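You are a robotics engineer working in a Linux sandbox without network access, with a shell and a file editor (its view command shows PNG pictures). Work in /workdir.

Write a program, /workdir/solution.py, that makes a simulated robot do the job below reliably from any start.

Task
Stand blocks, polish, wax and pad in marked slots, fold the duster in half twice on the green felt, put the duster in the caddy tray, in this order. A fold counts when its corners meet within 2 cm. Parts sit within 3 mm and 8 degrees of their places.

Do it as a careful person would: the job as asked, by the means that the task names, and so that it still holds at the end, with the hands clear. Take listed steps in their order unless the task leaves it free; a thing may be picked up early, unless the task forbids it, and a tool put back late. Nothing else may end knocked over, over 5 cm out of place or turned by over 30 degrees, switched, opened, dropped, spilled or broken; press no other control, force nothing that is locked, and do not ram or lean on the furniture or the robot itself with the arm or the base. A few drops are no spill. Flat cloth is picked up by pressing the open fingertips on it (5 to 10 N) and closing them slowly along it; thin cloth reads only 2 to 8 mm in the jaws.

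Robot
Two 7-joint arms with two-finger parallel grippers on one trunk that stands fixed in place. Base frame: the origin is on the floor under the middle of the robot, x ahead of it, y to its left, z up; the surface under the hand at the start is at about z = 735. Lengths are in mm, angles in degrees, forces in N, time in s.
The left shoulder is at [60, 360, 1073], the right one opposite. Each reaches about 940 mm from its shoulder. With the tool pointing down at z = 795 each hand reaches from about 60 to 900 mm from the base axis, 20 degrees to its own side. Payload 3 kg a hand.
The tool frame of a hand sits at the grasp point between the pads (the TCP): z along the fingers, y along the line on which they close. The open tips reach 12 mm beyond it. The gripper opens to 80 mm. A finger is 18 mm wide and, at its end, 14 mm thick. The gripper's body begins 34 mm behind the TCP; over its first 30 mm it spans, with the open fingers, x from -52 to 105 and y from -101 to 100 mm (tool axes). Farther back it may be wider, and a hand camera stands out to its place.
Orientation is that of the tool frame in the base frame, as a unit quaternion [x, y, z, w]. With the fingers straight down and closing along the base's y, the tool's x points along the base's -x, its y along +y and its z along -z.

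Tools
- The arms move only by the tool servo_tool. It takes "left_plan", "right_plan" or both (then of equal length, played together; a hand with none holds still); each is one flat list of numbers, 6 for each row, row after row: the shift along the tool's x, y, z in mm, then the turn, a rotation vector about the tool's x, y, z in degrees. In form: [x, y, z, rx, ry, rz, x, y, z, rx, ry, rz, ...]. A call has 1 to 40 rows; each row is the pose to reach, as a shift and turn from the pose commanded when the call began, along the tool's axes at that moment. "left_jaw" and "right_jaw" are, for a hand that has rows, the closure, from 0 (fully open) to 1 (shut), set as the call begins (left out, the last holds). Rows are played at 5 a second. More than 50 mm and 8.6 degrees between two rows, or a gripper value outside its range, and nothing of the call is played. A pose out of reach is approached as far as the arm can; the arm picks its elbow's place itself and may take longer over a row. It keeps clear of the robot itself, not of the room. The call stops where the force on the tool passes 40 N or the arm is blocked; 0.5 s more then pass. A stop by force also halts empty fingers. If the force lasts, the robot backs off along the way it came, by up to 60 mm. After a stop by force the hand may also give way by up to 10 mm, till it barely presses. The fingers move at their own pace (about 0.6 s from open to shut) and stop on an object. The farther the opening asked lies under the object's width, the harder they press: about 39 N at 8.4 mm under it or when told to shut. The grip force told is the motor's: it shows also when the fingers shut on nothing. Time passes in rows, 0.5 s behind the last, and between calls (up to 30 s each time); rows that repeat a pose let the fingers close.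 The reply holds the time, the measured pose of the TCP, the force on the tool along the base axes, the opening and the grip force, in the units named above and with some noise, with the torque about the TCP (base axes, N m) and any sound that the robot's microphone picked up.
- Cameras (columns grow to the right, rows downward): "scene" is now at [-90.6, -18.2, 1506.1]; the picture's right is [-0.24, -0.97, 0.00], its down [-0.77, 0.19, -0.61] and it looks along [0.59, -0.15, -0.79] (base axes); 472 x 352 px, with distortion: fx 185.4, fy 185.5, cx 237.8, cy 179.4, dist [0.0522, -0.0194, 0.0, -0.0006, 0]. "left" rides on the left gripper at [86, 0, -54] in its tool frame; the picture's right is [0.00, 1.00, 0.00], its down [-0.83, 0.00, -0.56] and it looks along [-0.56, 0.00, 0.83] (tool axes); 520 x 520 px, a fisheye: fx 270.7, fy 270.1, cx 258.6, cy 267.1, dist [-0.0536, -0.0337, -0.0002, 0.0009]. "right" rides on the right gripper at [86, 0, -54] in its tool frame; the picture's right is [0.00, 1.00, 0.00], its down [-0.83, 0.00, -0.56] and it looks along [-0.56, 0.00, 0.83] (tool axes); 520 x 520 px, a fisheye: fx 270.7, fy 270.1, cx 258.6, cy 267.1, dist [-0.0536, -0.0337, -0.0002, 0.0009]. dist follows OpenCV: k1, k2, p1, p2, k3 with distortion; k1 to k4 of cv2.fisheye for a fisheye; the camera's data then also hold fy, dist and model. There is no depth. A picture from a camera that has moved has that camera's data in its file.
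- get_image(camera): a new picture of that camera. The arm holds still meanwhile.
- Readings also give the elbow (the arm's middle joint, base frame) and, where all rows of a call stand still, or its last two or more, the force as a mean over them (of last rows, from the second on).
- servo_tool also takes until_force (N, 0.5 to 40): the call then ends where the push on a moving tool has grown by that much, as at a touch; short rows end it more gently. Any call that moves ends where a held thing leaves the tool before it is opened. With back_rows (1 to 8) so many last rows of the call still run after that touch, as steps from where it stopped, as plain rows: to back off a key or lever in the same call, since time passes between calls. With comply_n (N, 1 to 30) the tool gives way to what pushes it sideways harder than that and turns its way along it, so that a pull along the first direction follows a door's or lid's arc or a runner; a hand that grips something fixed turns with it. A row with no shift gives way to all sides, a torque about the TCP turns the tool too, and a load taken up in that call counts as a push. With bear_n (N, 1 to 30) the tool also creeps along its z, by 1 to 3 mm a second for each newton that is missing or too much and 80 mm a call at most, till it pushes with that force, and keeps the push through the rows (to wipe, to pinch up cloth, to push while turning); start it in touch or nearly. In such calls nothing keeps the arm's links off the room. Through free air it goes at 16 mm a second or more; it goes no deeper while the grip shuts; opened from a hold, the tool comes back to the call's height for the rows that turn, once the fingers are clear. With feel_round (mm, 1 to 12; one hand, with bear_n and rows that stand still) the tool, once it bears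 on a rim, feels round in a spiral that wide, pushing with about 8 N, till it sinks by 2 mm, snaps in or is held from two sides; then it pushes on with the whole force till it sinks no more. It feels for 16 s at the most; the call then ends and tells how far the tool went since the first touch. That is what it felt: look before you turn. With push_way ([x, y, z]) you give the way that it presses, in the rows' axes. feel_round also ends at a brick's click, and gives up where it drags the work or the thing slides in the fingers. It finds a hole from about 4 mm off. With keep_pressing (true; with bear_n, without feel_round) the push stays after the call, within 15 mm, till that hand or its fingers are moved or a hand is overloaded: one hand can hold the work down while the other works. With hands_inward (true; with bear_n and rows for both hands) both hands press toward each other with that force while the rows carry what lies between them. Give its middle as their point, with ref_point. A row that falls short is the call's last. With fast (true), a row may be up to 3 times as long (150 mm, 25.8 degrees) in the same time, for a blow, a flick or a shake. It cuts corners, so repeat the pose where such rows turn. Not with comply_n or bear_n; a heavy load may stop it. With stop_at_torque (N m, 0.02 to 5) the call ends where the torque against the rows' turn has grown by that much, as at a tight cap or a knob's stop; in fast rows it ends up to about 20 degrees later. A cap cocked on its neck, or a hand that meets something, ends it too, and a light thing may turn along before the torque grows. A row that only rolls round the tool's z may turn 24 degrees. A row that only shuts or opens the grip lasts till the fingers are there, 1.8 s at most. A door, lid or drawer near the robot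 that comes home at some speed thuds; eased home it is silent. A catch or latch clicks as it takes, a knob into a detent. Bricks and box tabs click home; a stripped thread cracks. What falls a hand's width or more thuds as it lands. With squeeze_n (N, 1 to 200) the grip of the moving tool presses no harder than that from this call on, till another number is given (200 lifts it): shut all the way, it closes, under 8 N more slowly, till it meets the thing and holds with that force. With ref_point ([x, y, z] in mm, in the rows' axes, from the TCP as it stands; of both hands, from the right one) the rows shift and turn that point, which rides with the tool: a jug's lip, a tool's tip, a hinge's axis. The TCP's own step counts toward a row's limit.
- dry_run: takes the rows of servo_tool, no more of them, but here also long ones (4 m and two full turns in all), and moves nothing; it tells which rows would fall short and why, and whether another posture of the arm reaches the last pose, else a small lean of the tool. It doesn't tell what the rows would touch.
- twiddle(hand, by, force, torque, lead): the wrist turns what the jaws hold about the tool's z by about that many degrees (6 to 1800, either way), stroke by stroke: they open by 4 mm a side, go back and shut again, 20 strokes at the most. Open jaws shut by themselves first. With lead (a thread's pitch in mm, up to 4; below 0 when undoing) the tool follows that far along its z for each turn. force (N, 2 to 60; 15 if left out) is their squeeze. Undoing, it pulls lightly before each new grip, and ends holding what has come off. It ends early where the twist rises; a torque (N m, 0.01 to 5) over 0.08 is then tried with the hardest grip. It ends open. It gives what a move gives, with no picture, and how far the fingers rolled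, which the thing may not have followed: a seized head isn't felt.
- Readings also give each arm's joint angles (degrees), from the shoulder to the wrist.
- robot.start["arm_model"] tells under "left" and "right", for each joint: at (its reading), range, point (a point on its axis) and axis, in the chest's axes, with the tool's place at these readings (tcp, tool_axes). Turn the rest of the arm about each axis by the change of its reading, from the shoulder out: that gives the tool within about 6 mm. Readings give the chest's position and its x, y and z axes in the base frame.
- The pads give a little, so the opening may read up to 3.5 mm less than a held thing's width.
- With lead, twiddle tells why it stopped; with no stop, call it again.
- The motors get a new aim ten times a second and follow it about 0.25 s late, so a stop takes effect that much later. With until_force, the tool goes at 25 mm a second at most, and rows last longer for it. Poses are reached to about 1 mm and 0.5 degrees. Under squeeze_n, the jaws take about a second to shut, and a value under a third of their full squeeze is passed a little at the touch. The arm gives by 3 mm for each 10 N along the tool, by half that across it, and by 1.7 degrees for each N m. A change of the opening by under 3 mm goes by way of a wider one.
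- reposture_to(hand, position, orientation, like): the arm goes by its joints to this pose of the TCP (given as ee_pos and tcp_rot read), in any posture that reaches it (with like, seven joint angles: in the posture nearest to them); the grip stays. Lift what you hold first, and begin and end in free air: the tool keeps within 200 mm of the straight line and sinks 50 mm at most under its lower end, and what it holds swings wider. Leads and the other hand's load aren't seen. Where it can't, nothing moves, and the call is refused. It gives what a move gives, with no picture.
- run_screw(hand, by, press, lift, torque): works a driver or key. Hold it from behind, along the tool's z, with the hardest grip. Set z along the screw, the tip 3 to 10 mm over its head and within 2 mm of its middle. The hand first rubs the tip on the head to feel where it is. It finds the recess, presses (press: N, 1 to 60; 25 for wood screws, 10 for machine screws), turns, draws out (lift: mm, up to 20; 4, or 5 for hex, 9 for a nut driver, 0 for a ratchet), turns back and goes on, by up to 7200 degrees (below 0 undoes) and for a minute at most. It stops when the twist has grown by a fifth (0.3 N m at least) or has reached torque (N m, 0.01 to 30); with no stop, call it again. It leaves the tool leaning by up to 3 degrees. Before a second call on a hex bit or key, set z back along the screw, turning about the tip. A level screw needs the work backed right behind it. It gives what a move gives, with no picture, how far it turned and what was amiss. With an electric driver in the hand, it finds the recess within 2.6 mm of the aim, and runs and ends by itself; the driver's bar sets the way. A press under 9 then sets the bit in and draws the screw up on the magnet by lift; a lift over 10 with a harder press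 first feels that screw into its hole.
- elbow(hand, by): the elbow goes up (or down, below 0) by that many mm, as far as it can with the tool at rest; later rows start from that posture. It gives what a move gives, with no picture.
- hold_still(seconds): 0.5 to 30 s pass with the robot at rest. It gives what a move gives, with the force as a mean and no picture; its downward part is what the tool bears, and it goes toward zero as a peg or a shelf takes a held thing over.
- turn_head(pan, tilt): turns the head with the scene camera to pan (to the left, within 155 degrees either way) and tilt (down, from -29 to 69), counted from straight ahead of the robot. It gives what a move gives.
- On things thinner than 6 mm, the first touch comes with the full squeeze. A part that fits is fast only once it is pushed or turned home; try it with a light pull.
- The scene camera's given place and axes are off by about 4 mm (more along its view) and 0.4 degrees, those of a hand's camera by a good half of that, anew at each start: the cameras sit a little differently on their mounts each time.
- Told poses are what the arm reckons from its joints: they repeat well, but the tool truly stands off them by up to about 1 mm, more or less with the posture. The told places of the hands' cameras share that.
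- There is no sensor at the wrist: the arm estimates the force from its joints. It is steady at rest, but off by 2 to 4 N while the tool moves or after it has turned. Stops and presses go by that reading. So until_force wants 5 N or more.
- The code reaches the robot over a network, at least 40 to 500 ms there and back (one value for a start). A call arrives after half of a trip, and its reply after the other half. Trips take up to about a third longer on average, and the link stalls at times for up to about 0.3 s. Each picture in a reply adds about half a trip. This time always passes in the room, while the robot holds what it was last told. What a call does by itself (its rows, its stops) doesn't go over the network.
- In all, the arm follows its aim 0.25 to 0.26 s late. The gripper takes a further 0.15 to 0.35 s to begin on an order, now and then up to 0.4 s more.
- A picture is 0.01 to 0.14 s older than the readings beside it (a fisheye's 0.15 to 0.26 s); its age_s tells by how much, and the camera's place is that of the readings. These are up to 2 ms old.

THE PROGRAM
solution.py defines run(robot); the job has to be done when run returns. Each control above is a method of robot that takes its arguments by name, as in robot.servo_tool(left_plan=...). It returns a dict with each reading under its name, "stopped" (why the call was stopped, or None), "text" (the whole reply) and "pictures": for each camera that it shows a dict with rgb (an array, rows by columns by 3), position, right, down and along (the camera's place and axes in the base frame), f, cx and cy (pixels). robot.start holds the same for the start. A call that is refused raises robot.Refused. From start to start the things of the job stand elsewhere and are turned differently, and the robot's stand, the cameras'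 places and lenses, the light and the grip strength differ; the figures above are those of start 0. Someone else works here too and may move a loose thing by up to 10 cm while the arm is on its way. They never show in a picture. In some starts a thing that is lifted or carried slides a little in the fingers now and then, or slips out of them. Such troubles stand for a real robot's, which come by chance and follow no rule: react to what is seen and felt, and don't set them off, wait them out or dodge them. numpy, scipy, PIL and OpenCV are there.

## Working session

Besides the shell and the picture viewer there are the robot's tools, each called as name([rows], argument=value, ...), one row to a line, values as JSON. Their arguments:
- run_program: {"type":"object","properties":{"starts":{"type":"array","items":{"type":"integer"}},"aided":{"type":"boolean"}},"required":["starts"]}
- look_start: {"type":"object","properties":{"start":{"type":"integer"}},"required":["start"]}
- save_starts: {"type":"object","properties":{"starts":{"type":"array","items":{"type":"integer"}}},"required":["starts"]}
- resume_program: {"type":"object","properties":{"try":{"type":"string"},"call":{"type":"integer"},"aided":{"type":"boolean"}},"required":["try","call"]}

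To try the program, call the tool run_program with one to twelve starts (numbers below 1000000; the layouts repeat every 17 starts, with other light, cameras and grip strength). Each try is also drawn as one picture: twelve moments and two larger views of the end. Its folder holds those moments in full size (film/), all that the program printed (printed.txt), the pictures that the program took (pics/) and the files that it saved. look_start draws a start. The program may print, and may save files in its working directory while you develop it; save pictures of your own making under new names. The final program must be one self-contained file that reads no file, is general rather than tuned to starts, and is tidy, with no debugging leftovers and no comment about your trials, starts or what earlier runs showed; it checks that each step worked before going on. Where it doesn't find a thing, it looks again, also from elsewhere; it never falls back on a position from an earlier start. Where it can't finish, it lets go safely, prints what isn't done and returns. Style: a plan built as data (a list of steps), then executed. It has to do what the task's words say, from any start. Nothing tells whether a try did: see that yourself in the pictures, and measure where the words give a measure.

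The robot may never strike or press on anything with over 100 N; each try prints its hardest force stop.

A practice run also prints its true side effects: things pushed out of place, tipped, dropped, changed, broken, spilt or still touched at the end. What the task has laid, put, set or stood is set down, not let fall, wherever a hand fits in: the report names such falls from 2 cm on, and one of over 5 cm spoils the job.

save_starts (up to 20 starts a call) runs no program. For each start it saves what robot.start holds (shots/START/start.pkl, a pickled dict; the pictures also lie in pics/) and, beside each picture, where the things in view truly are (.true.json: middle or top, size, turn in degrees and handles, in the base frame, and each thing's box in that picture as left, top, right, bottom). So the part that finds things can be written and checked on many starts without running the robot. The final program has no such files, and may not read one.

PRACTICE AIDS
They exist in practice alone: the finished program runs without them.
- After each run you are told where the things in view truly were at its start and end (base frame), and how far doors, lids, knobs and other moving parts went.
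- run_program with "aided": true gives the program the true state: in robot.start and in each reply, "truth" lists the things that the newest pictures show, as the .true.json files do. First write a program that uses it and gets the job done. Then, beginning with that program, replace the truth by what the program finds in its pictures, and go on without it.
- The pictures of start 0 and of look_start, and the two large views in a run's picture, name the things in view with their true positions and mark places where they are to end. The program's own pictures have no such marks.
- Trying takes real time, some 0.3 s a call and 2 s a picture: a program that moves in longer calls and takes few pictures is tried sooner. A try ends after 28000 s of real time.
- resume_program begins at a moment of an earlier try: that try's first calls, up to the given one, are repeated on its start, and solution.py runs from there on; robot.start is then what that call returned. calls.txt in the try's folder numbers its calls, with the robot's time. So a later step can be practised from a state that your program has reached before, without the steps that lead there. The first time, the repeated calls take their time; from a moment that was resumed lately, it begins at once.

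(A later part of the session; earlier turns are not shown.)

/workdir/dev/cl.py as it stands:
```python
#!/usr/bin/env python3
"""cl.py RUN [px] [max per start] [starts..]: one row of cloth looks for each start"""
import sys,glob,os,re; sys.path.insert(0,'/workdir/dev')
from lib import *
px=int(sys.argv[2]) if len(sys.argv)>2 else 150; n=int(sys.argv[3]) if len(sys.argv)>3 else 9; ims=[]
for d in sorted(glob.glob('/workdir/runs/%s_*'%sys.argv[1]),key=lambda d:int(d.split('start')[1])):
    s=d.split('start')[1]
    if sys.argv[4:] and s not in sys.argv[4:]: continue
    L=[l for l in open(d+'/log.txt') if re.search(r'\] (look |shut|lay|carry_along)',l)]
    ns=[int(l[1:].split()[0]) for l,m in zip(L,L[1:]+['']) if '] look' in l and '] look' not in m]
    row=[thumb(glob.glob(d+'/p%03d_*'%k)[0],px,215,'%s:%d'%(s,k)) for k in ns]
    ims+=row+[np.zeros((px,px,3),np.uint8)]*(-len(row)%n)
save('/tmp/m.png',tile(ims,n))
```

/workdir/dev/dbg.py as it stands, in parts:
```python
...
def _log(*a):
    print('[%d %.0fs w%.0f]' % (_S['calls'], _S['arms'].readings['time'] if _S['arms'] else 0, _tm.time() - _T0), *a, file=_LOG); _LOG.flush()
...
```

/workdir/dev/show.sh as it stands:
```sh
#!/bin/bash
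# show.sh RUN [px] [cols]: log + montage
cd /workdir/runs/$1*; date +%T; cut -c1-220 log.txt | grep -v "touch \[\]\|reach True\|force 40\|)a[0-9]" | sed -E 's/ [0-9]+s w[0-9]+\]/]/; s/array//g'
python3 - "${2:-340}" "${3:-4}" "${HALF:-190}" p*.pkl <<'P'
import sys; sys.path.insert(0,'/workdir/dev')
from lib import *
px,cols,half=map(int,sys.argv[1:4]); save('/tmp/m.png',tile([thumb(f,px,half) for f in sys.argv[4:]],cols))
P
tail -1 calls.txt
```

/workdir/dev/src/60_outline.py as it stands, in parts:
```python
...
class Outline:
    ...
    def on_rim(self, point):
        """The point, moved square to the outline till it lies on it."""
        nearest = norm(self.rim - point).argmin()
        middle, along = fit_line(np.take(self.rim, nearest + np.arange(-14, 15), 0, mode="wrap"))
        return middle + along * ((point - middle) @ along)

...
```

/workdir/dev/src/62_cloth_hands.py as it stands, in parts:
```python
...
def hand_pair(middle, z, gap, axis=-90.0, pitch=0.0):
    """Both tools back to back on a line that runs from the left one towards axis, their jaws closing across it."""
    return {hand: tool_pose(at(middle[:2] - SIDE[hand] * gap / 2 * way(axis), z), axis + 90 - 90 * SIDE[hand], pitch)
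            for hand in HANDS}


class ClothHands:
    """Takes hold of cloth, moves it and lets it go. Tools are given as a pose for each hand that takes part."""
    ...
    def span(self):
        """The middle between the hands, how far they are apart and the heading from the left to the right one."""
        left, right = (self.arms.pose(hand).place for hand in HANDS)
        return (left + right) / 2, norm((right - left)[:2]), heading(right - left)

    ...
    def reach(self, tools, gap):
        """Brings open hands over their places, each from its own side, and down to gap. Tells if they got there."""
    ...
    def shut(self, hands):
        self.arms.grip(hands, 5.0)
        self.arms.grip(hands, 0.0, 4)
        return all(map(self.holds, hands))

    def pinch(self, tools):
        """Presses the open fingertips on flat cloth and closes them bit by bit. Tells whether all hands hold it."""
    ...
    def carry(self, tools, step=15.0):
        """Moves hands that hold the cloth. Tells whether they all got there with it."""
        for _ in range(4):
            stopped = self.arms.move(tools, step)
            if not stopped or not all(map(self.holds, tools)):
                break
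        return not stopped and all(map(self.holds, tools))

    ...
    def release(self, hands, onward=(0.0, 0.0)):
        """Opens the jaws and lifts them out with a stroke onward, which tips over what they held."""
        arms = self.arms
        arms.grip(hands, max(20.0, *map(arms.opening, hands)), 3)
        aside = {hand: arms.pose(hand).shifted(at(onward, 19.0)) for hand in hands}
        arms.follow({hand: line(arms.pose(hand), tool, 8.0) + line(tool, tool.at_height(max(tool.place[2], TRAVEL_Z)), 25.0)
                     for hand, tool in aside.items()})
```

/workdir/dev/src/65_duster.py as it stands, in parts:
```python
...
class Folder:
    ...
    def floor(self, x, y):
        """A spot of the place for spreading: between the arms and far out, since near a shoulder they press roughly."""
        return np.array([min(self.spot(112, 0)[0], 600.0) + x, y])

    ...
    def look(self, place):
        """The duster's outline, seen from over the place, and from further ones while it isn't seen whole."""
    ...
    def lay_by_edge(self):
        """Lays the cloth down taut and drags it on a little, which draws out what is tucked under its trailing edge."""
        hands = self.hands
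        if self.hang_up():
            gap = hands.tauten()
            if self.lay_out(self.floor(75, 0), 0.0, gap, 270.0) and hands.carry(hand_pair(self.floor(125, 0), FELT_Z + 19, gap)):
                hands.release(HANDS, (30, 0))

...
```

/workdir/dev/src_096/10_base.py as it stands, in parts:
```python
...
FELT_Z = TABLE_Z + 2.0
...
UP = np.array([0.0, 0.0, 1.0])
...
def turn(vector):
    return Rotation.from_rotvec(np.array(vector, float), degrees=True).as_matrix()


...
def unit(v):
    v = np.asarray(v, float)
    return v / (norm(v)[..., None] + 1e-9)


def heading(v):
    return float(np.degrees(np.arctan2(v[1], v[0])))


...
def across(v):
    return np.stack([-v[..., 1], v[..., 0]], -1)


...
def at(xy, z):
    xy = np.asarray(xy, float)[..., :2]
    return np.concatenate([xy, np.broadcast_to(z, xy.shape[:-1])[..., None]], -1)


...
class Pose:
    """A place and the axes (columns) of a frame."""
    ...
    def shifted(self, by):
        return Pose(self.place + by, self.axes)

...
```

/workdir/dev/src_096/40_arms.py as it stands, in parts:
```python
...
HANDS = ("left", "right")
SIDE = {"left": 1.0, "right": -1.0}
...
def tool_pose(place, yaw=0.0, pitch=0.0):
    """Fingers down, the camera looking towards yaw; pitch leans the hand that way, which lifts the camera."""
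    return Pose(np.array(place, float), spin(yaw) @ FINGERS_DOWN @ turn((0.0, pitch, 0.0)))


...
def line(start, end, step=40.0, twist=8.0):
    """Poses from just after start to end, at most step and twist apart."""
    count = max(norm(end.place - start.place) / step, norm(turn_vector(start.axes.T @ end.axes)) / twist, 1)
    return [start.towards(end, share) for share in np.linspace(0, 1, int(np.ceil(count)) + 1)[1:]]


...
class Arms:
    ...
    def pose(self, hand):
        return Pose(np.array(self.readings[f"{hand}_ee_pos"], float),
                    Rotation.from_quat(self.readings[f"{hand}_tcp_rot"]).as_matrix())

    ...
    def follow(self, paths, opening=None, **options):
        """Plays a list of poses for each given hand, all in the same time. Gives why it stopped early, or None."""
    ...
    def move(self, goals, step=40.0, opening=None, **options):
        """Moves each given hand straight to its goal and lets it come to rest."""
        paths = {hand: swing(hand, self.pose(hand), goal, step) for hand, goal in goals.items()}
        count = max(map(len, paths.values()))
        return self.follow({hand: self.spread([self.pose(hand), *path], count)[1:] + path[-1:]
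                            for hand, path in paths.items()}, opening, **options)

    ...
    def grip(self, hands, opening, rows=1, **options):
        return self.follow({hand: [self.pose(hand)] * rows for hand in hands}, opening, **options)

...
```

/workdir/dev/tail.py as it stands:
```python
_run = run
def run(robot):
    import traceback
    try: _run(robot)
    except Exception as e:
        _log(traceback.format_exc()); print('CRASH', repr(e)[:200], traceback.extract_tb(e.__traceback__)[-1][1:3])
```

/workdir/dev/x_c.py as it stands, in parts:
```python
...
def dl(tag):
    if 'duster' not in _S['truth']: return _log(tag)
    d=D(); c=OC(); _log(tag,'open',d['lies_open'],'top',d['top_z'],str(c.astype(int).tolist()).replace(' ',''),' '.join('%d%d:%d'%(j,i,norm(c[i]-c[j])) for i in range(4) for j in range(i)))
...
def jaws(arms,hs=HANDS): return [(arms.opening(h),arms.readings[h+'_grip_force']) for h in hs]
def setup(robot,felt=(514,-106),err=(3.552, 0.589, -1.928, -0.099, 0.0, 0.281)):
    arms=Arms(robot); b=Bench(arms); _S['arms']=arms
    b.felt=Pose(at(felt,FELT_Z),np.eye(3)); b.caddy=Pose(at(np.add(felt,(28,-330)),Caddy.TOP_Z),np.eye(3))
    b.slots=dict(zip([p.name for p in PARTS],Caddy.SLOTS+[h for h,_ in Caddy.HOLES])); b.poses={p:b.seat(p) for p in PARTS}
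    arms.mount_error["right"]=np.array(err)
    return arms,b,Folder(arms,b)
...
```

run_program(starts=[76,78,79,81,82,83,84,85], aided=true)

```text
start 76: the program ran to its end; ended at 659 s after 334 calls; force stops 0; side effects: none; picture: runs/097_start76/film.png
truly, at the start (base frame, mm): purple sanding block middle [515.0, 131.0, 765.0], turned 112.0 degrees; red sanding block middle [372.0, 81.0, 765.0], turned 175.0 degrees; orange sanding block middle [437.0, 70.0, 765.0], turned -103.0 degrees; green sanding block middle [461.0, -34.0, 767.0], turned 120.0 degrees; blue sanding block middle [668.0, -34.0, 767.0], turned -112.0 degrees; polish bottle middle [662.0, 186.0, 782.0], turned -52.0 degrees; wax tin middle [626.0, 94.0, 762.0], turned 32.0 degrees; buffing pad middle [567.0, -63.0, 775.0], turned 69.0 degrees; duster middle [772.0, 54.0, 752.0], its own corners [[701.0, 139.0, 745.0], [786.0, 150.0, 736.0], [789.0, -40.0, 736.0], [682.0, 39.0, 736.0]], 26% lying open; green felt top [564.0, -156.0, 737.0], turned 90.0 degrees; caddy tray top [676.0, -486.0, 741.0], turned -90.0 degrees; finishing caddy middle [592.0, -486.0, 752.0], turned -90.0 degrees
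truly, at the end (base frame, mm): purple sanding block middle [442.0, -392.0, 773.0], turned 90.0 degrees; red sanding block middle [442.0, -439.0, 773.0], turned 90.0 degrees; orange sanding block middle [442.0, -486.0, 773.0], turned -90.0 degrees; green sanding block middle [441.0, -533.0, 773.0], turned 90.0 degrees; blue sanding block middle [443.0, -580.0, 773.0], turned -90.0 degrees; polish bottle middle [521.0, -408.0, 790.0], turned -53.0 degrees; wax tin middle [522.0, -486.0, 770.0], turned 32.0 degrees; buffing pad middle [521.0, -564.0, 781.0], turned 69.0 degrees; duster middle [705.0, 30.0, 744.0], its own corners [[684.0, -141.0, 738.0], [649.0, 122.0, 736.0], [711.0, 140.0, 743.0], [598.0, -23.0, 764.0]], 35% lying open; green felt top [564.0, -156.0, 737.0], turned 90.0 degrees; caddy tray top [676.0, -486.0, 741.0], turned -90.0 degrees; finishing caddy middle [592.0, -486.0, 752.0], turned -90.0 degrees
CRASH TimeoutError('cloth time limit') (2328, '_guard')

start 78: the program ran to its end; ended at 644 s after 307 calls; force stops 0; side effects: none; picture: runs/097_start78/film.png
truly, at the start (base frame, mm): purple sanding block middle [474.0, 218.0, 765.0], turned -129.0 degrees; red sanding block middle [305.0, 164.0, 765.0], turned 21.0 degrees; orange sanding block middle [409.0, 230.0, 765.0], turned -162.0 degrees; green sanding block middle [359.0, 227.0, 765.0], turned 18.0 degrees; blue sanding block middle [398.0, 36.0, 767.0], turned -60.0 degrees; polish bottle middle [376.0, 149.0, 782.0], turned 29.0 degrees; wax tin middle [452.0, 148.0, 762.0], turned 79.0 degrees; buffing pad middle [557.0, -80.0, 775.0], turned 86.0 degrees; duster middle [687.0, 145.0, 752.0], its own corners [[641.0, 222.0, 737.0], [730.0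, 231.0, 743.0], [677.0, 57.0, 736.0], [599.0, 133.0, 736.0]], 25% lying open; green felt top [464.0, -106.0, 737.0], turned 90.0 degrees; caddy tray top [576.0, -436.0, 741.0], turned -90.0 degrees; finishing caddy middle [492.0, -436.0, 752.0], turned -90.0 degrees
truly, at the end (base frame, mm): purple sanding block middle [343.0, -341.0, 773.0], turned -90.0 degrees; red sanding block middle [342.0, -389.0, 773.0], turned -90.0 degrees; orange sanding block middle [342.0, -436.0, 773.0], turned -90.0 degrees; green sanding block middle [343.0, -483.0, 773.0], turned -90.0 degrees; blue sanding block middle [342.0, -530.0, 773.0], turned -90.0 degrees; polish bottle middle [421.0, -358.0, 790.0], turned 30.0 degrees; wax tin middle [422.0, -437.0, 770.0], turned 79.0 degrees; buffing pad middle [421.0, -514.0, 781.0], turned 86.0 degrees; duster middle [581.0, 1.0, 742.0], its own corners [[643.0, 159.0, 745.0], [438.0, 45.0, 740.0], [542.0, -186.0, 738.0], [536.0, 61.0, 738.0]], 52% lying open; green felt top [464.0, -106.0, 737.0], turned 90.0 degrees; finishing caddy middle [492.0, -436.0, 752.0], turned -90.0 degrees
CRASH TimeoutError('cloth time limit') (2328, '_guard')

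start 79: the program ran to its end; ended at 716 s after 385 calls; force stops 0; side effects: none; picture: runs/097_start79/film.png
truly, at the start (base frame, mm): purple sanding block middle [378.0, 11.0, 767.0], turned 9.0 degrees; red sanding block middle [509.0, 240.0, 765.0], turned -142.0 degrees; orange sanding block middle [416.0, 278.0, 765.0], turned 173.0 degrees; green sanding block middle [484.0, 55.0, 767.0], turned 94.0 degrees; blue sanding block middle [489.0, 173.0, 765.0], turned -102.0 degrees; polish bottle middle [570.0, 246.0, 782.0], turned -79.0 degrees; wax tin middle [401.0, 190.0, 762.0], turned 154.0 degrees; buffing pad middle [311.0, 202.0, 773.0], turned -74.0 degrees; duster middle [684.0, 223.0, 752.0], its own corners [[621.0, 304.0, 736.0], [705.0, 322.0, 746.0], [693.0, 132.0, 736.0], [584.0, 206.0, 736.0]], 26% lying open; green felt top [464.0, -56.0, 737.0], turned 90.0 degrees; caddy tray top [576.0, -386.0, 741.0], turned -90.0 degrees; finishing caddy middle [492.0, -386.0, 752.0], turned -90.0 degrees
truly, at the end (base frame, mm): purple sanding block middle [342.0, -292.0, 773.0], turned -90.0 degrees; red sanding block middle [342.0, -338.0, 773.0], turned -90.0 degrees; orange sanding block middle [342.0, -386.0, 773.0], turned 90.0 degrees; green sanding block middle [342.0, -433.0, 773.0], turned 90.0 degrees; blue sanding block middle [342.0, -479.0, 773.0], turned 90.0 degrees; polish bottle middle [422.0, -308.0, 790.0], turned -79.0 degrees; wax tin middle [421.0, -386.0, 770.0], turned 133.0 degrees; buffing pad middle [420.0, -465.0, 781.0], turned -75.0 degrees; duster middle [597.0, -14.0, 745.0], its own corners [[538.0, 41.0, 742.0], [576.0, -188.0, 738.0], [514.0, 65.0, 738.0], [624.0, 113.0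, 739.0]], 35% lying open; green felt top [464.0, -56.0, 737.0], turned 90.0 degrees; finishing caddy middle [492.0, -386.0, 752.0], turned -90.0 degrees
CRASH TimeoutError('cloth time limit') (2328, '_guard')

start 81: the program ran to its end; ended at 694 s after 355 calls; force stops 0; side effects: none; picture: runs/097_start81/film.png
truly, at the start (base frame, mm): purple sanding block middle [643.0, 34.0, 767.0], turned -102.0 degrees; red sanding block middle [432.0, 234.0, 765.0], turned 16.0 degrees; orange sanding block middle [505.0, -8.0, 767.0], turned 131.0 degrees; green sanding block middle [376.0, 179.0, 765.0], turned 156.0 degrees; blue sanding block middle [562.0, -18.0, 767.0], turned -174.0 degrees; polish bottle middle [537.0, 286.0, 782.0], turned -90.0 degrees; wax tin middle [603.0, 224.0, 762.0], turned -98.0 degrees; buffing pad middle [509.0, 216.0, 773.0], turned -117.0 degrees; duster middle [732.0, 153.0, 752.0], its own corners [[671.0, 233.0, 740.0], [758.0, 247.0, 742.0], [738.0, 58.0, 736.0], [642.0, 115.0, 738.0]], 26% lying open; green felt top [514.0, -56.0, 737.0], turned 90.0 degrees; caddy tray top [626.0, -386.0, 741.0], turned -90.0 degrees; finishing caddy middle [542.0, -386.0, 752.0], turned -90.0 degrees; door lever middle [922.0, 512.0, 1021.0], turned to -0.0 degrees (shut 0.0, open 40.0)
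truly, at the end (base frame, mm): purple sanding block middle [391.0, -292.0, 773.0], turned -90.0 degrees; red sanding block middle [392.0, -339.0, 773.0], turned -90.0 degrees; orange sanding block middle [392.0, -385.0, 773.0], turned 90.0 degrees; green sanding block middle [392.0, -433.0, 773.0], turned 90.0 degrees; blue sanding block middle [392.0, -479.0, 773.0], turned 90.0 degrees; polish bottle middle [471.0, -307.0, 790.0], turned -90.0 degrees; wax tin middle [471.0, -386.0, 770.0], turned -99.0 degrees; buffing pad middle [472.0, -464.0, 781.0], turned -112.0 degrees; duster middle [716.0, 16.0, 746.0], its own corners [[710.0, 178.0, 737.0], [623.0, 68.0, 754.0], [729.0, -181.0, 742.0], [745.0, -80.0, 746.0]], 28% lying open; green felt top [514.0, -56.0, 737.0], turned 90.0 degrees; caddy tray top [626.0, -386.0, 741.0], turned -90.0 degrees; finishing caddy middle [542.0, -386.0, 752.0], turned -90.0 degrees
truly, parts that move: door lever turns from 0 (shut) to 40 (open) degrees: -0 at the start, -0 to -0 on the way, -0 at the end
CRASH TimeoutError('cloth time limit') (2328, '_guard')

start 82: the program ran to its end; ended at 636 s after 307 calls; force stops 0; side effects: none; picture: runs/097_start82/film.png
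truly, at the start (base frame, mm): purple sanding block middle [503.0, 173.0, 765.0], turned -61.0 degrees; red sanding block middle [382.0, 49.0, 767.0], turned 145.0 degrees; orange sanding block middle [433.0, 207.0, 765.0], turned -174.0 degrees; green sanding block middle [370.0, 201.0, 765.0], turned 33.0 degrees; blue sanding block middle [587.0, 28.0, 767.0], turned -39.0 degrees; polish bottle middle [508.0, 249.0, 782.0], turned -77.0 degrees; wax tin middle [596.0, 175.0, 762.0], turned 25.0 degrees; buffing pad middle [383.0, 130.0, 773.0], turned 20.0 degrees; duster middle [742.0, 107.0, 752.0], its own corners [[686.0, 205.0, 736.0], [779.0, 201.0, 737.0], [726.0, 40.0, 736.0], [668.0, 76.0, 738.0]], 25% lying open; green felt top [514.0, -106.0, 737.0], turned 90.0 degrees; caddy tray top [626.0, -436.0, 741.0], turned -90.0 degrees; finishing caddy middle [542.0, -436.0, 752.0], turned -90.0 degrees
truly, at the end (base frame, mm): purple sanding block middle [392.0, -341.0, 773.0], turned -90.0 degrees; red sanding block middle [393.0, -389.0, 773.0], turned 90.0 degrees; polish bottle middle [471.0, -358.0, 790.0], turned -79.0 degrees; duster middle [663.0, -1.0, 743.0], its own corners [[714.0, -141.0, 737.0], [590.0, -9.0, 738.0], [503.0, 101.0, 736.0], [728.0, 137.0, 737.0]], 54% lying open; green felt top [514.0, -106.0, 737.0], turned 90.0 degrees; caddy tray top [626.0, -436.0, 741.0], turned -90.0 degrees; finishing caddy middle [542.0, -436.0, 752.0], turned -90.0 degrees
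CRASH TimeoutError('cloth time limit') (2328, '_guard')

start 83: the program ran to its end; ended at 795 s after 334 calls; force stops 0; side effects: none; picture: runs/097_start83/film.png
truly, at the start (base frame, mm): purple sanding block middle [332.0, 257.0, 765.0], turned -117.0 degrees; red sanding block middle [375.0, -39.0, 767.0], turned -124.0 degrees; orange sanding block middle [533.0, -18.0, 767.0], turned -100.0 degrees; green sanding block middle [494.0, 190.0, 765.0], turned -89.0 degrees; blue sanding block middle [345.0, 77.0, 767.0], turned 34.0 degrees; polish bottle middle [406.0, 214.0, 782.0], turned -173.0 degrees; wax tin middle [484.0, 256.0, 762.0], turned 17.0 degrees; buffing pad middle [524.0, 139.0, 774.0], turned 85.0 degrees; duster middle [692.0, 169.0, 750.0], its own corners [[606.0, 228.0, 736.0], [686.0, 266.0, 745.0], [724.0, 94.0, 736.0], [624.0, 100.0, 738.0]], 26% lying open; green felt top [464.0, -56.0, 737.0], turned 90.0 degrees; caddy tray top [576.0, -386.0, 741.0], turned -90.0 degrees; finishing caddy middle [492.0, -386.0, 752.0], turned -90.0 degrees
truly, at the end (base frame, mm): purple sanding block middle [342.0, -292.0, 773.0], turned -90.0 degrees; red sanding block middle [343.0, -339.0, 773.0], turned -90.0 degrees; orange sanding block middle [342.0, -387.0, 773.0], turned -90.0 degrees; green sanding block middle [341.0, -433.0, 773.0], turned 90.0 degrees; blue sanding block middle [341.0, -480.0, 773.0], turned -90.0 degrees; polish bottle middle [421.0, -309.0, 790.0], turned -173.0 degrees; wax tin middle [421.0, -387.0, 770.0], turned 17.0 degrees; buffing pad middle [422.0, -464.0, 781.0], turned 84.0 degrees; duster middle [667.0, 3.0, 744.0], its own corners [[609.0, -9.0, 739.0], [713.0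, 187.0, 736.0], [546.0, 15.0, 742.0], [763.0, -155.0, 736.0]], 38% lying open; green felt top [464.0, -56.0, 737.0], turned 90.0 degrees; caddy tray top [576.0, -386.0, 741.0], turned -90.0 degrees; finishing caddy middle [492.0, -386.0, 752.0], turned -90.0 degrees
CRASH TimeoutError('cloth time limit') (2328, '_guard')

start 84: the program ran to its end; ended at 985 s after 458 calls; force stops 0; side effects: none; picture: runs/097_start84/film.png
truly, at the start (base frame, mm): purple sanding block middle [543.0, 188.0, 765.0], turned -133.0 degrees; red sanding block middle [479.0, 225.0, 765.0], turned 26.0 degrees; orange sanding block middle [540.0, 264.0, 765.0], turned 124.0 degrees; green sanding block middle [402.0, 210.0, 765.0], turned 124.0 degrees; blue sanding block middle [736.0, 34.0, 767.0], turned -165.0 degrees; polish bottle middle [397.0, 295.0, 782.0], turned 162.0 degrees; wax tin middle [606.0, 271.0, 762.0], turned -95.0 degrees; buffing pad middle [468.0, 30.0, 775.0], turned -79.0 degrees; duster middle [809.0, 203.0, 751.0], its own corners [[741.0, 284.0, 736.0], [826.0, 294.0, 739.0], [827.0, 119.0, 736.0], [710.0, 168.0, 737.0]], 27% lying open; green felt top [564.0, -56.0, 737.0], turned 90.0 degrees; caddy tray top [676.0, -386.0, 741.0], turned -90.0 degrees; finishing caddy middle [592.0, -386.0, 752.0], turned -90.0 degrees
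truly, at the end (base frame, mm): purple sanding block middle [443.0, -292.0, 773.0], turned -90.0 degrees; red sanding block middle [443.0, -339.0, 773.0], turned -90.0 degrees; orange sanding block middle [442.0, -386.0, 773.0], turned 90.0 degrees; green sanding block middle [442.0, -434.0, 773.0], turned 90.0 degrees; blue sanding block middle [443.0, -480.0, 773.0], turned -90.0 degrees; polish bottle middle [521.0, -309.0, 790.0], turned 165.0 degrees; wax tin middle [521.0, -386.0, 770.0], turned -96.0 degrees; buffing pad middle [521.0, -464.0, 781.0], turned -50.0 degrees; duster middle [699.0, 19.0, 745.0], its own corners [[554.0, -53.0, 742.0], [730.0, -148.0, 745.0], [720.0, 74.0, 738.0], [688.0, 173.0, 739.0]], 48% lying open; green felt top [564.0, -56.0, 737.0], turned 90.0 degrees; caddy tray top [676.0, -386.0, 741.0], turned -90.0 degrees; finishing caddy middle [592.0, -386.0, 752.0], turned -90.0 degrees
CRASH TimeoutError('cloth time limit') (2328, '_guard')

start 85: the program ran to its end; ended at 771 s after 361 calls; force stops 0; side effects: none; picture: runs/097_start85/film.png
truly, at the start (base frame, mm): purple sanding block middle [532.0, -40.0, 767.0], turned 147.0 degrees; red sanding block middle [501.0, 110.0, 765.0], turned -5.0 degrees; orange sanding block middle [480.0, -145.0, 767.0], turned -20.0 degrees; green sanding block middle [601.0, 94.0, 765.0], turned -21.0 degrees; blue sanding block middle [357.0, 90.0, 765.0], turned 53.0 degrees; polish bottle middle [425.0, 128.0, 782.0], turned 83.0 degrees; wax tin middle [379.0, -54.0, 764.0], turned 166.0 degrees; buffing pad middle [454.0, 64.0, 773.0], turned -90.0 degrees; duster middle [707.0, 128.0, 750.0], its own corners [[655.0, 195.0, 736.0], [723.0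, 233.0, 741.0], [724.0, 43.0, 736.0], [643.0, 49.0, 736.0]], 29% lying open; green felt top [514.0, -156.0, 737.0], turned 90.0 degrees; caddy tray top [626.0, -486.0, 741.0], turned -90.0 degrees; door lever middle [922.0, 412.0, 1021.0], turned to -0.0 degrees (shut 0.0, open 40.0); finishing caddy middle [542.0, -486.0, 752.0], turned -90.0 degrees
truly, at the end (base frame, mm): purple sanding block middle [392.0, -392.0, 773.0], turned 90.0 degrees; red sanding block middle [393.0, -439.0, 773.0], turned -90.0 degrees; orange sanding block middle [392.0, -486.0, 773.0], turned -90.0 degrees; green sanding block middle [392.0, -533.0, 773.0], turned -90.0 degrees; blue sanding block middle [393.0, -580.0, 773.0], turned 90.0 degrees; polish bottle middle [471.0, -408.0, 790.0], turned 75.0 degrees; wax tin middle [471.0, -486.0, 770.0], turned 166.0 degrees; buffing pad middle [471.0, -564.0, 781.0], turned -74.0 degrees; duster middle [497.0, -56.0, 741.0], its own corners [[558.0, 26.0, 745.0], [545.0, 20.0, 740.0], [566.0, 1.0, 739.0], [565.0, 9.0, 740.0]], 27% lying open; green felt top [514.0, -156.0, 737.0], turned 90.0 degrees; caddy tray top [626.0, -486.0, 741.0], turned -90.0 degrees
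truly, parts that move: door lever turns from 0 (shut) to 40 (open) degrees: -0 at the start, -0 to -0 on the way, -0 at the end
CRASH TimeoutError('cloth time limit') (2328, '_guard')
```

```bash
cd /workdir/dev; ./sm.py 097 | cut -c1-330; for d in ../runs/097_*; do grep VARIANT $d/log.txt | tr '\n' ' '; echo; done; ./cl.py 097 170 11
```

```text
097_start76 659s w1564: PARTS@176(316s) j8.3 j2.6 j1.8 meet@223 meet@226 stop@233 meet@236 meet@239 meet@243 meet@245 meet@246 meet@247 meet@249 meet@253 meet@255 j1.6 j1.6 meet@297 meet@299 meet@309 meet@312 j2.9 t279 CRASH@334 !@334 CRASH TimeoutError('cloth time limit') (2328, '_gu<214 260 91 168 80 163|172 219 122 199 >
097_start78 644s w1465: PARTS@172(342s) j1.9 j1.9 slip@227 j1.9 t289 j1.9 j1.9 meet@275 meet@278 meet@282 meet@284 meet@287 meet@291 meet@293 meet@294 meet@295 meet@297 meet@301 meet@303 CRASH@307 !@307 CRASH TimeoutError('cloth time limit') (2328, '_gu<234 360 255 145 99 249|271 323 64 244 >
097_start79 716s w1650: PARTS@221(389s) j2.8 j1.9 j1.7 ~ j1.9 t222 j2.8 meet@321 j7.4 j2.2 meet@352 meet@355 meet@359 meet@362 meet@365 meet@369 meet@371 meet@372 meet@373 meet@375 meet@379 meet@381 CRASH@385 !@385 CRASH TimeoutError('cloth time limit') (2328, '_gu<211 34 240 113 284 121|239 159 115 182 >
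097_start81 694s w1603: PARTS@224(400s) j2.0 j2.0 meet@261 meet@264 stop@271 meet@274 meet@275 meet@277 meet@280 meet@282 j1.7 j2.3 j2.6 t288 CRASH@355 !@355 CRASH TimeoutError('cloth time limit') (2328, '_gu<112 333 229 239 142 98|188 151 172 163 >
097_start82 636s w1365: PARTS@174(337s) j1.9 j1.9 meet@211 meet@214 meet@218 meet@220 meet@221 meet@223 meet@226 meet@228 meet@232 meet@234 j1.9 j1.9 j1.9 t237 CRASH@307 !@307 CRASH TimeoutError('cloth time limit') (2328, '_gu<220 385 174 243 230 290|235 236 183 256 >
097_start83 794s w1886: PARTS@159(349s) j2.1 j2.3 meet@198 meet@201 j1.8 meet@215 ~ meet@218 meet@221 j2.1 t289 j1.8 j7.8 j3.0 meet@289 meet@292 j1.6 ~ meet@309 meet@312 j2.5 t288 CRASH@334 !@334 CRASH TimeoutError('cloth time limit') (2328, '_gu<173 122 224 159 325 227|238 178 150 218 >
097_start84 985s w1863: slip@71 PARTS@287(580s) j2.7 j1.7 j0.0 j2.0 ~ j1.7 t228 j1.7 j2.0 j1.7 ~ j6.8 j2.4 t278 CRASH@458 !@458 CRASH TimeoutError('cloth time limit') (2328, '_gu<221 179 217 219 296 82|198 196 123 198 >
097_start85 771s w1417: slip@135 slip@185 slip@209 PARTS@241(490s) j2.0 j2.0 meet@278 meet@281 meet@285 meet@287 meet@288 meet@290 meet@294 meet@296 meet@297 meet@298 meet@300 meet@304 meet@306 j2.0/2.0 t240 FLAT@337 j2.0/2.0 F1@357<4 290 291 293 294 4|271 131 296 143 > CRASH@361 !@361 CRASH TimeoutError('cloth time limit') (232
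[228 426s w856] VARIANT stroke [301 582s w1338] VARIANT stroke 
[210 430s w815] VARIANT stroke [280 596s w1347] VARIANT stroke 
[263 481s w909] VARIANT pinch [357 671s w1521] VARIANT pinch 
[266 495s w962] VARIANT stroke [326 627s w1378] VARIANT stroke 
[216 436s w795] VARIANT stroke [277 568s w1188] VARIANT stroke 
[203 464s w870] VARIANT pinch [294 691s w1548] VARIANT pinch 
[328 682s w1080] VARIANT pinch [412 876s w1550] VARIANT pinch 
[283 594s w976] VARIANT stroke 
```

View /tmp/m.png

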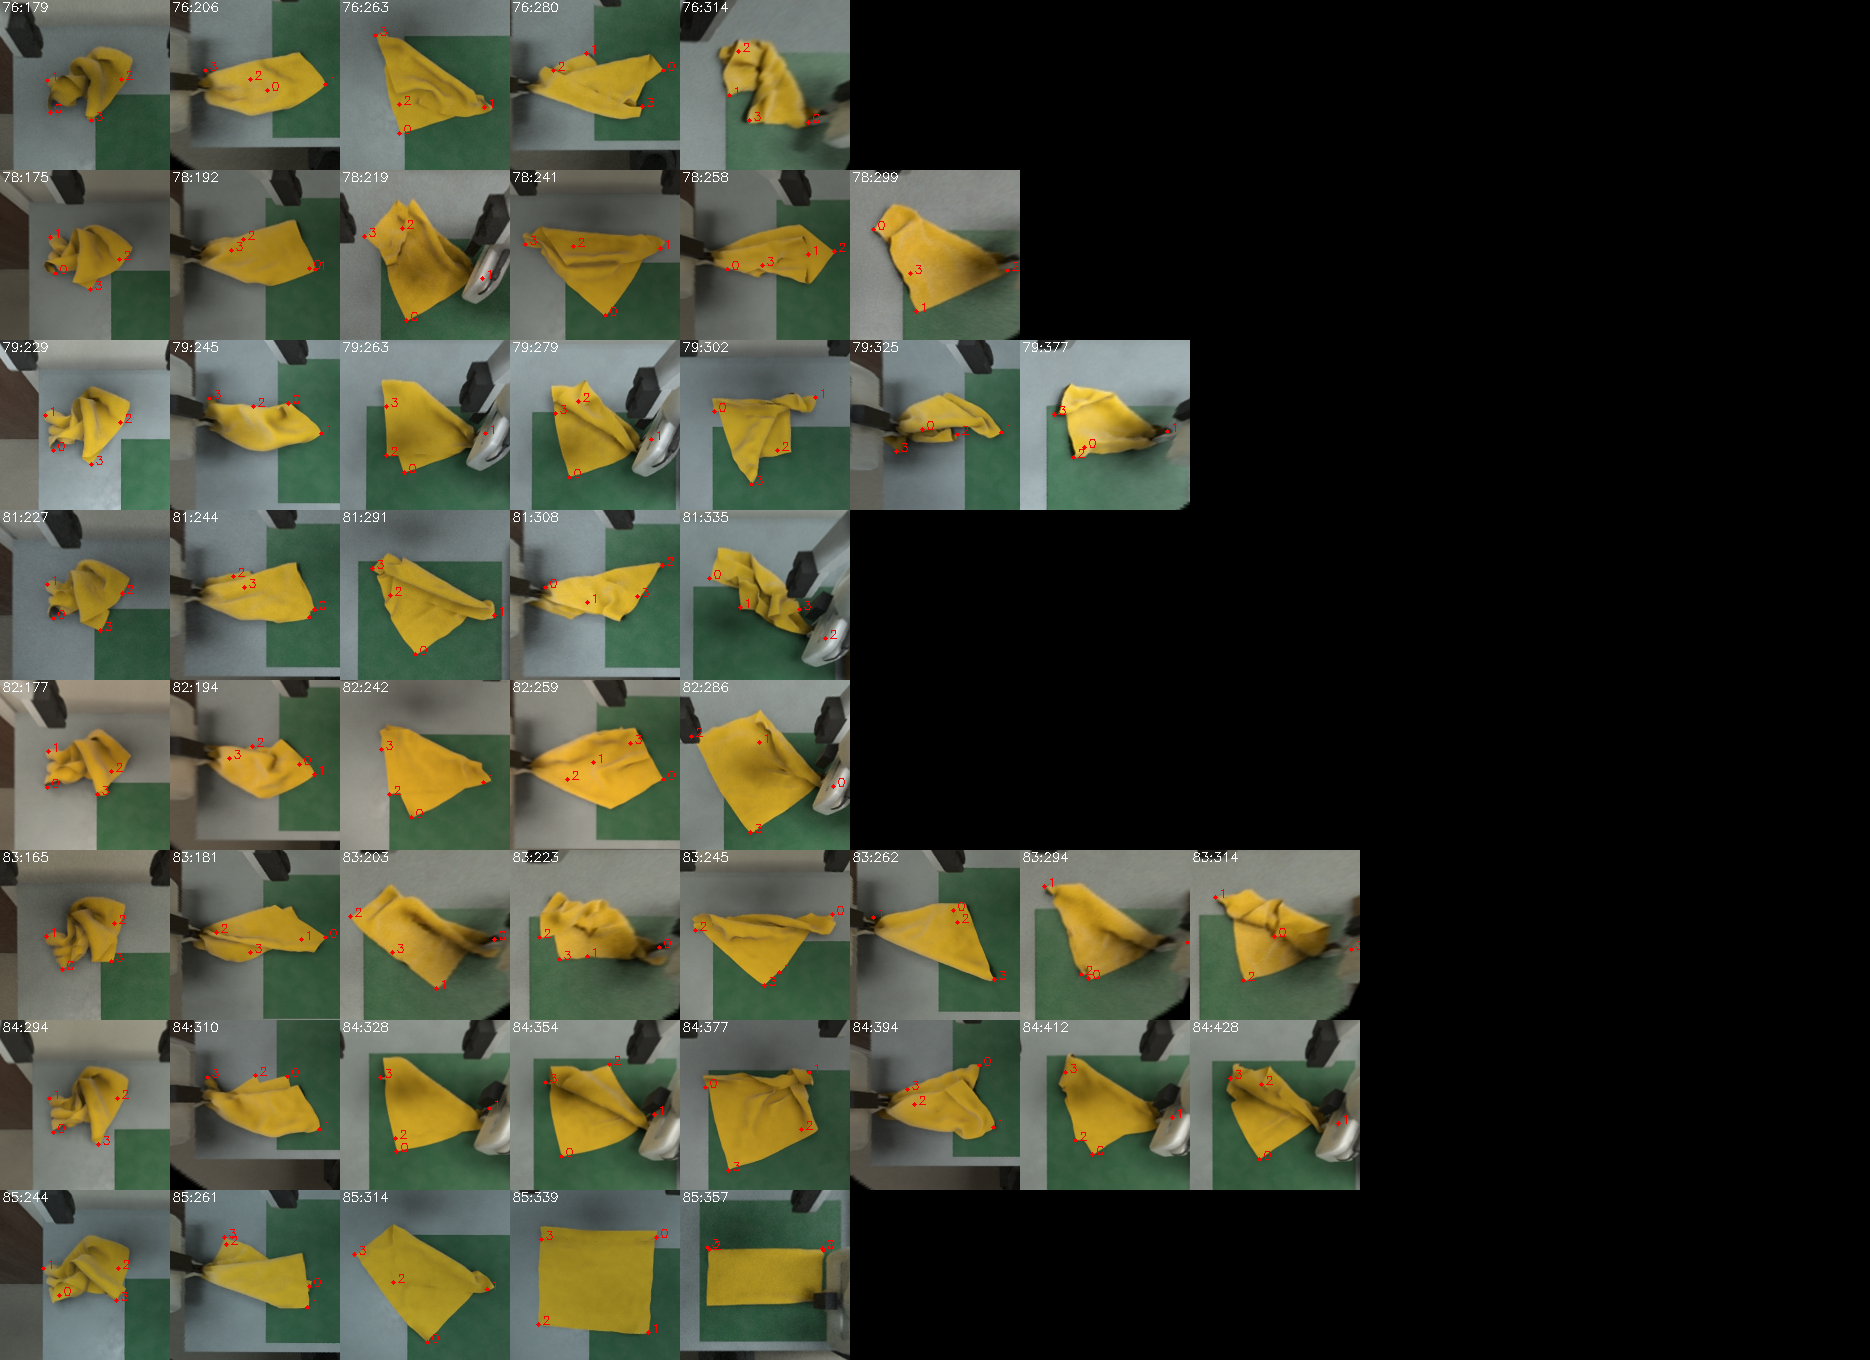

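```bash
cd /workdir/dev
cat > x_e.py <<'E'
def _tools(o,centre,roll):
    l,r=o.near_edge; along=unit(r.apex-l.apex); out={}
    for h,c in zip(HANDS,(l,r)):
        p=o.on_rim(c.apex+45*SIDE[h]*along)-19*SIDE[h]*along+centre*across(along)
        t=tool_pose(at(p,0.),heading(along*SIDE[h]))
        out[h]=Pose(t.place,turn(at(along,0.)*roll)@t.axes)
    return out
def _pinch(f,tools,opening,widths,press=6.,lift=4.):
    arms,hands=f.arms,f.hands
    ClothHands.OPENING=opening; hands.reach(tools,5.); ClothHands.OPENING=44.
    arms.grip(HANDS,None,5,bear_n=press+1); arms.look('right')
    for w in widths:
        arms.grip(HANDS,w,bear_n=press+1); _log('  w',w,jaws(arms),[float(arms.pose(h).place[2]) for h in HANDS])
    arms.look('right'); arms.look('left')
    arms.move({h:arms.pose(h).shifted(lift*UP) for h in HANDS}); hands.shut(HANDS)
    arms.move({h:arms.pose(h).shifted(25*UP) for h in HANDS},10); arms.look('right'); arms.look('left'); dl('lifted'); _log(jaws(arms))
    return all(map(hands.holds,HANDS))
def run(robot):
    arms,b,f=setup(robot,(464,-56),ERR); hands=f.hands
    ClothHands.holds=lambda s,h,thickest=16.: 0.3<s.arms.opening(h)<thickest
    for name,centre,roll,opening,widths in (('V2',14,3.,36,(30,23,16,11)),('V1',17,0.,28,(22,15,9))):
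        o=f.look(f.floor(0,0)); _log('VARIANT',name)
        if _pinch(f,_tools(o,centre,roll),opening,widths): f.lay_by_edge()
        else: hands.release(HANDS)
    o=f.look(f.floor(0,0)); _log('VARIANT R1')
    if hands.pinch(_tools(o,32,0)):
        m,gap,axis=hands.span()
        hands.carry(hand_pair(m+(80,0,0),FELT_Z+170,gap,axis)); hands.carry(hand_pair(np.array((735.,0)),FELT_Z+295,gap),20.)
        for x,z,st in ((735,282,15),(665,233,10),(440,37,12),(455,18,4)): hands.carry(hand_pair(np.array((x,0.)),FELT_Z+z,gap),st)
        arms.look('right'); arms.grip(HANDS,None,5,bear_n=5); arms.grip(HANDS,12,bear_n=5)
        for w,d in ((28,16),(44,30)): arms.follow({h:line(arms.pose(h),arms.pose(h).shifted((-d,0,0)),5) for h in HANDS},w,bear_n=5)
        arms.look('right')
        arms.move({h:arms.pose(h).shifted(30*UP) for h in HANDS},10)
    else: hands.release(HANDS)
    f.look(f.floor(0,0))
E
grep -h "ERR" ../runs/0[5-8]*_start45/log.txt | tail -1 | cut -c1-200; ls ../runs/084_start45* | head -20; head -3 ../runs/084_start45/calls.txt; cat mk.sh
```

```text
[7 15s w25] measure_caddy True ('ERR', [464.0, -60.0], [0.206, 0.777, -1.511, -0.072, 0.09, 0.065])
calls.txt
film
film.png
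log.txt
p002_right_view_from.pkl
p040_right_view_from.pkl
p043_left_view_from.pkl
p067_right_view_from.pkl
p070_left_view_from.pkl
p094_right_view_from.pkl
pics
printed.txt
solution.py
1 4.1 s servo_tool
2 6.4 s servo_tool
3 6.5 s get_image
#!/bin/bash
# mk.sh [extra files]: builds ../solution.py from src/ plus development extras
cd /workdir/dev; python3 - "$@" <<'PY'
import glob, sys
s = '\n\n\n'.join(open(f).read().strip('\n') for f in sorted(glob.glob('src/*.py')) + sys.argv[1:] + (['tail.py'] if sys.argv[1:] else [])) + '\n'
compile(s, 'solution.py', 'exec'); open('../solution.py', 'w').write(s); print(s.count('\n'), 'lines')
PY
date
```

```bash
cd /workdir/dev && sed -i 's/setup(robot,(464,-56),ERR)/setup(robot,(464,-60),[0.206, 0.777, -1.511, -0.072, 0.09, 0.065])/' x_e.py && ./mk.sh dbg.py x_c.py x_e.py && cat tail.py && sed -e '/^arms,b,f=setup/,$d' mock.py > /tmp/mk3.py && echo "r.seq=[234]*60; run(r); _print(open('log.txt').read()[-500:])" >> /tmp/mk3.py && cp /tmp/mk3.py mock3.py && python3 mock3.py 1
```

```text
2395 lines
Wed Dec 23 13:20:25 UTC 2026
_run = run
def run(robot):
    import traceback
    try: _run(robot)
    except Exception as e:
        _log(traceback.format_exc()); print('CRASH', repr(e)[:200], traceback.extract_tb(e.__traceback__)[-1][1:3])
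6 334s w1] shut True ([(2.0, 0.0), (2.0, 0.0)], [array([406.,  76., 760.]), array([ 403., -163.,  760.])])
[83 335s w1] unwind (right, None) -> None [-73.1, -24.3, 90, 150.5, 23.0, 49.2, -45.2]
[85 335s w1] look 0.91 open 0.89 top 750.0 [[372,-189,741],[606,-176,748],[609,112,750],[376,99,745]] 01:234 02:383 12:288 03:288 13:358 23:233
[85 335s w1]    (372,-189)a91/1.0 (639,-184)a88/1.0 (636,116)a79/0.9 (373,102)a88/1.0 sides [291. 267. 301. 263.] [(array([373, 102]), array([ 372, -189]))] FLAT
```

resume_program(try="084_start45", call=272, aided=true)

```text
start 45: the program ran to its end; ended at 661 s after 70 calls; force stops 5, the hardest at 40 N; side effects: none; picture: runs/098_start45/film.png
truly, at the start (base frame, mm): purple sanding block middle [378.0, 11.0, 767.0], turned 9.0 degrees; red sanding block middle [509.0, 240.0, 765.0], turned -142.0 degrees; orange sanding block middle [416.0, 279.0, 765.0], turned 173.0 degrees; green sanding block middle [484.0, 55.0, 767.0], turned 94.0 degrees; blue sanding block middle [489.0, 173.0, 765.0], turned -102.0 degrees; polish bottle middle [570.0, 246.0, 782.0], turned -79.0 degrees; wax tin middle [401.0, 190.0, 762.0], turned 154.0 degrees; buffing pad middle [311.0, 203.0, 773.0], turned -74.0 degrees; duster middle [684.0, 224.0, 752.0], its own corners [[620.0, 305.0, 736.0], [704.0, 322.0, 746.0], [693.0, 132.0, 736.0], [584.0, 206.0, 736.0]], 26% lying open; green felt top [464.0, -56.0, 737.0], turned 90.0 degrees; caddy tray top [576.0, -386.0, 741.0], turned -90.0 degrees; finishing caddy middle [492.0, -386.0, 752.0], turned -90.0 degrees
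truly, at the end (base frame, mm): purple sanding block middle [341.0, -292.0, 773.0], turned -90.0 degrees; red sanding block middle [342.0, -339.0, 773.0], turned 90.0 degrees; orange sanding block middle [342.0, -386.0, 773.0], turned 90.0 degrees; green sanding block middle [341.0, -433.0, 773.0], turned 90.0 degrees; blue sanding block middle [342.0, -480.0, 773.0], turned 91.0 degrees; polish bottle middle [420.0, -309.0, 790.0], turned -78.0 degrees; wax tin middle [421.0, -386.0, 770.0], turned 133.0 degrees; buffing pad middle [421.0, -464.0, 781.0], turned -74.0 degrees; duster middle [520.0, 9.0, 738.0], its own corners [[380.0, -142.0, 741.0], [673.0, -125.0, 736.0], [656.0, 163.0, 736.0], [377.0, 130.0, 737.0]], 96% lying open; green felt top [464.0, -56.0, 737.0], turned 90.0 degrees; caddy tray top [576.0, -386.0, 741.0], turned -90.0 degrees
```

```bash
cd /workdir/dev; cut -c1-210 ../runs/098*/log.txt | grep -v "reach True"; ./show.sh 098 270 7
```

```text
[2 539s w618] look 0.86 open 0.86 top 758.0 [[413,-124,739],[648,-127,750],[716,131,744],[439,157,742]] 01:235 02:396 12:266 03:282 13:352 23:278
[2 539s w618]    (413,-124)a91/1.0 (675,-136)a90/1.0 (717,130)a39/0.5 (437,159)a88/1.0 sides [285. 263. 269. 282.] [(array([437, 159]), array([ 413, -124]))] FLAT
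[2 539s w618] VARIANT V2
[7 549s w632]   w 30 [(30.1, 2.2), (30.7, 1.4)] [750.4, 750.8]
[8 551s w636]   w 23 [(23.0, 2.0), (23.0, 2.2)] [750.2, 750.5]
[9 552s w640]   w 16 [(15.4, 1.6), (16.3, 0.9)] [750.3, 750.2]
[10 554s w643]   w 11 [(10.9, 2.5), (10.6, 1.7)] [750.1, 750.2]
[15 563s w662] shut True ([(6.7, 7.0), (1.0, 32.1)], [array([451., 133., 753.]), array([430., -99., 753.])])
[16 564s w666]    stop: row 4 (left hand): LEFT [] [451. 132. 768.] 0.0/24N [429. -99. 768.] 0.6/32N [ 26  23   2 145 -13   9 -54] [ 17  24  13 144 -35  12 -23]
[18 564s w668] lifted open 0.84 top 763.0 [[414,-115,746],[648,-127,750],[716,131,745],[440,159,741]] 01:234 02:389 12:266 03:275 13:353 23:277
[18 564s w668] [(0.0, 24.0), (0.6, 32.3)]
[23 574s w678] look 0.86 open 0.85 top 758.0 [[414,-117,745],[648,-127,750],[716,131,745],[440,159,741]] 01:234 02:390 12:266 03:277 13:353 23:277
[23 574s w679]    (414,-118)a97/1.0 (676,-136)a90/1.0 (717,131)a39/0.5 (439,160)a88/1.0 sides [280. 263. 271. 279.] [(array([439, 160]), array([ 414, -118]))] FLAT
[23 574s w679] VARIANT V1
[26 583s w688]    stop: row 5 (right hand): force 40 N [] [457. 133. 751.] 28.2/0N [433. -94. 751.] 27.8/0N [ 26  27   2 142  -8  11 -59] [ 17  28  14 141 -29  14 -28]
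[28 585s w694]   w 22 [(22.1, 0.8), (21.4, 0.0)] [750.2, 750.9]
[29 588s w699]   w 15 [(15.0, 1.2), (14.4, 1.1)] [750.4, 750.7]
[30 588s w701]   w 9 [(10.6, 10.7), (9.3, 0.8)] [750.4, 750.8]
[33 590s w706]    stop: row 2 (left hand): LEFT [] [458. 132. 756.] 9.3/0N [433. -93. 754.] 9.0/0N [ 25  26   3 143  -8  11 -60] [ 16  28  14 141 -28  14 -28]
[35 594s w713] shut False ([(1.9, 31.8), (0.0, 25.0)], [array([458., 132., 756.]), array([433., -93., 754.])])
[38 595s w718] lifted open 0.85 top 777.0 [[410,-120,739],[648,-127,750],[715,134,751],[444,147,768]] 01:238 02:397 12:269 03:270 13:342 23:271
[38 595s w718] [(1.9, 31.9), (0.0, 24.6)]
[43 606s w728] look 0.87 open 0.87 top 760.0 [[410,-120,740],[648,-127,750],[715,134,752],[436,161,739]] 01:238 02:397 12:269 03:282 13:357 23:280
[43 606s w728]    (413,-121)a96/1.0 (676,-136)a90/1.0 (730,139)a37/0.5 (434,163)a78/0.9 sides [286. 263. 281. 297.] [(array([434, 163]), array([ 413, -121]))] FLAT
[43 606s w728] VARIANT R1
[52 623s w757] shut True ([(1.9, 31.8), (1.9, 32.0)], [array([470., 135., 752.]), array([445., -97., 754.])])
[70 661s w835] look 0.98 open 0.96 top 751.0 [[380,-142,741],[673,-125,736],[656,163,736],[377,130,737]] 01:293 02:411 12:288 03:272 13:390 23:280
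[70 661s w835]    (379,-144)a87/1.0 (674,-130)a89/0.9 (654,162)a95/1.0 (388,148)a119/0.4 sides [293. 295. 293. 266.] [(array([388, 148]), array([ 379, -144]))] 
13:35:51
[2] look 0.86 open 0.86 top 758.0 [[413,-124,739],[648,-127,750],[716,131,744],[439,157,742]] 01:235 02:396 12:266 03:282 13:352 23:278
[2] VARIANT V2
[7]   w 30 [(30.1, 2.2), (30.7, 1.4)] [750.4, 750.8]
[8]   w 23 [(23.0, 2.0), (23.0, 2.2)] [750.2, 750.5]
[9]   w 16 [(15.4, 1.6), (16.3, 0.9)] [750.3, 750.2]
[10]   w 11 [(10.9, 2.5), (10.6, 1.7)] [750.1, 750.2]
[15] shut True ([(6.7, 7.0), (1.0, 32.1)], [([451., 133., 753.]), ([430., -99., 753.])])
[16]    stop: row 4 (left hand): LEFT [] [451. 132. 768.] 0.0/24N [429. -99. 768.] 0.6/32N [ 26  23   2 145 -13   9 -54] [ 17  24  13 144 -35  12 -23]
[18] lifted open 0.84 top 763.0 [[414,-115,746],[648,-127,750],[716,131,745],[440,159,741]] 01:234 02:389 12:266 03:275 13:353 23:277
[18] [(0.0, 24.0), (0.6, 32.3)]
[23] look 0.86 open 0.85 top 758.0 [[414,-117,745],[648,-127,750],[716,131,745],[440,159,741]] 01:234 02:390 12:266 03:277 13:353 23:277
[23] VARIANT V1
[28]   w 22 [(22.1, 0.8), (21.4, 0.0)] [750.2, 750.9]
[29]   w 15 [(15.0, 1.2), (14.4, 1.1)] [750.4, 750.7]
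[30]   w 9 [(10.6, 10.7), (9.3, 0.8)] [750.4, 750.8]
[33]    stop: row 2 (left hand): LEFT [] [458. 132. 756.] 9.3/0N [433. -93. 754.] 9.0/0N [ 25  26   3 143  -8  11 -60] [ 16  28  14 141 -28  14 -28]
[35] shut False ([(1.9, 31.8), (0.0, 25.0)], [([458., 132., 756.]), ([433., -93., 754.])])
[38] lifted open 0.85 top 777.0 [[410,-120,739],[648,-127,750],[715,134,751],[444,147,768]] 01:238 02:397 12:269 03:270 13:342 23:271
[38] [(1.9, 31.9), (0.0, 24.6)]
[43] look 0.87 open 0.87 top 760.0 [[410,-120,740],[648,-127,750],[715,134,752],[436,161,739]] 01:238 02:397 12:269 03:282 13:357 23:280
[43] VARIANT R1
[52] shut True ([(1.9, 31.8), (1.9, 32.0)], [([470., 135., 752.]), ([445., -97., 754.])])
[70] look 0.98 open 0.96 top 751.0 [[380,-142,741],[673,-125,736],[656,163,736],[377,130,737]] 01:293 02:411 12:288 03:272 13:390 23:280
342 660.9 s get_image
```

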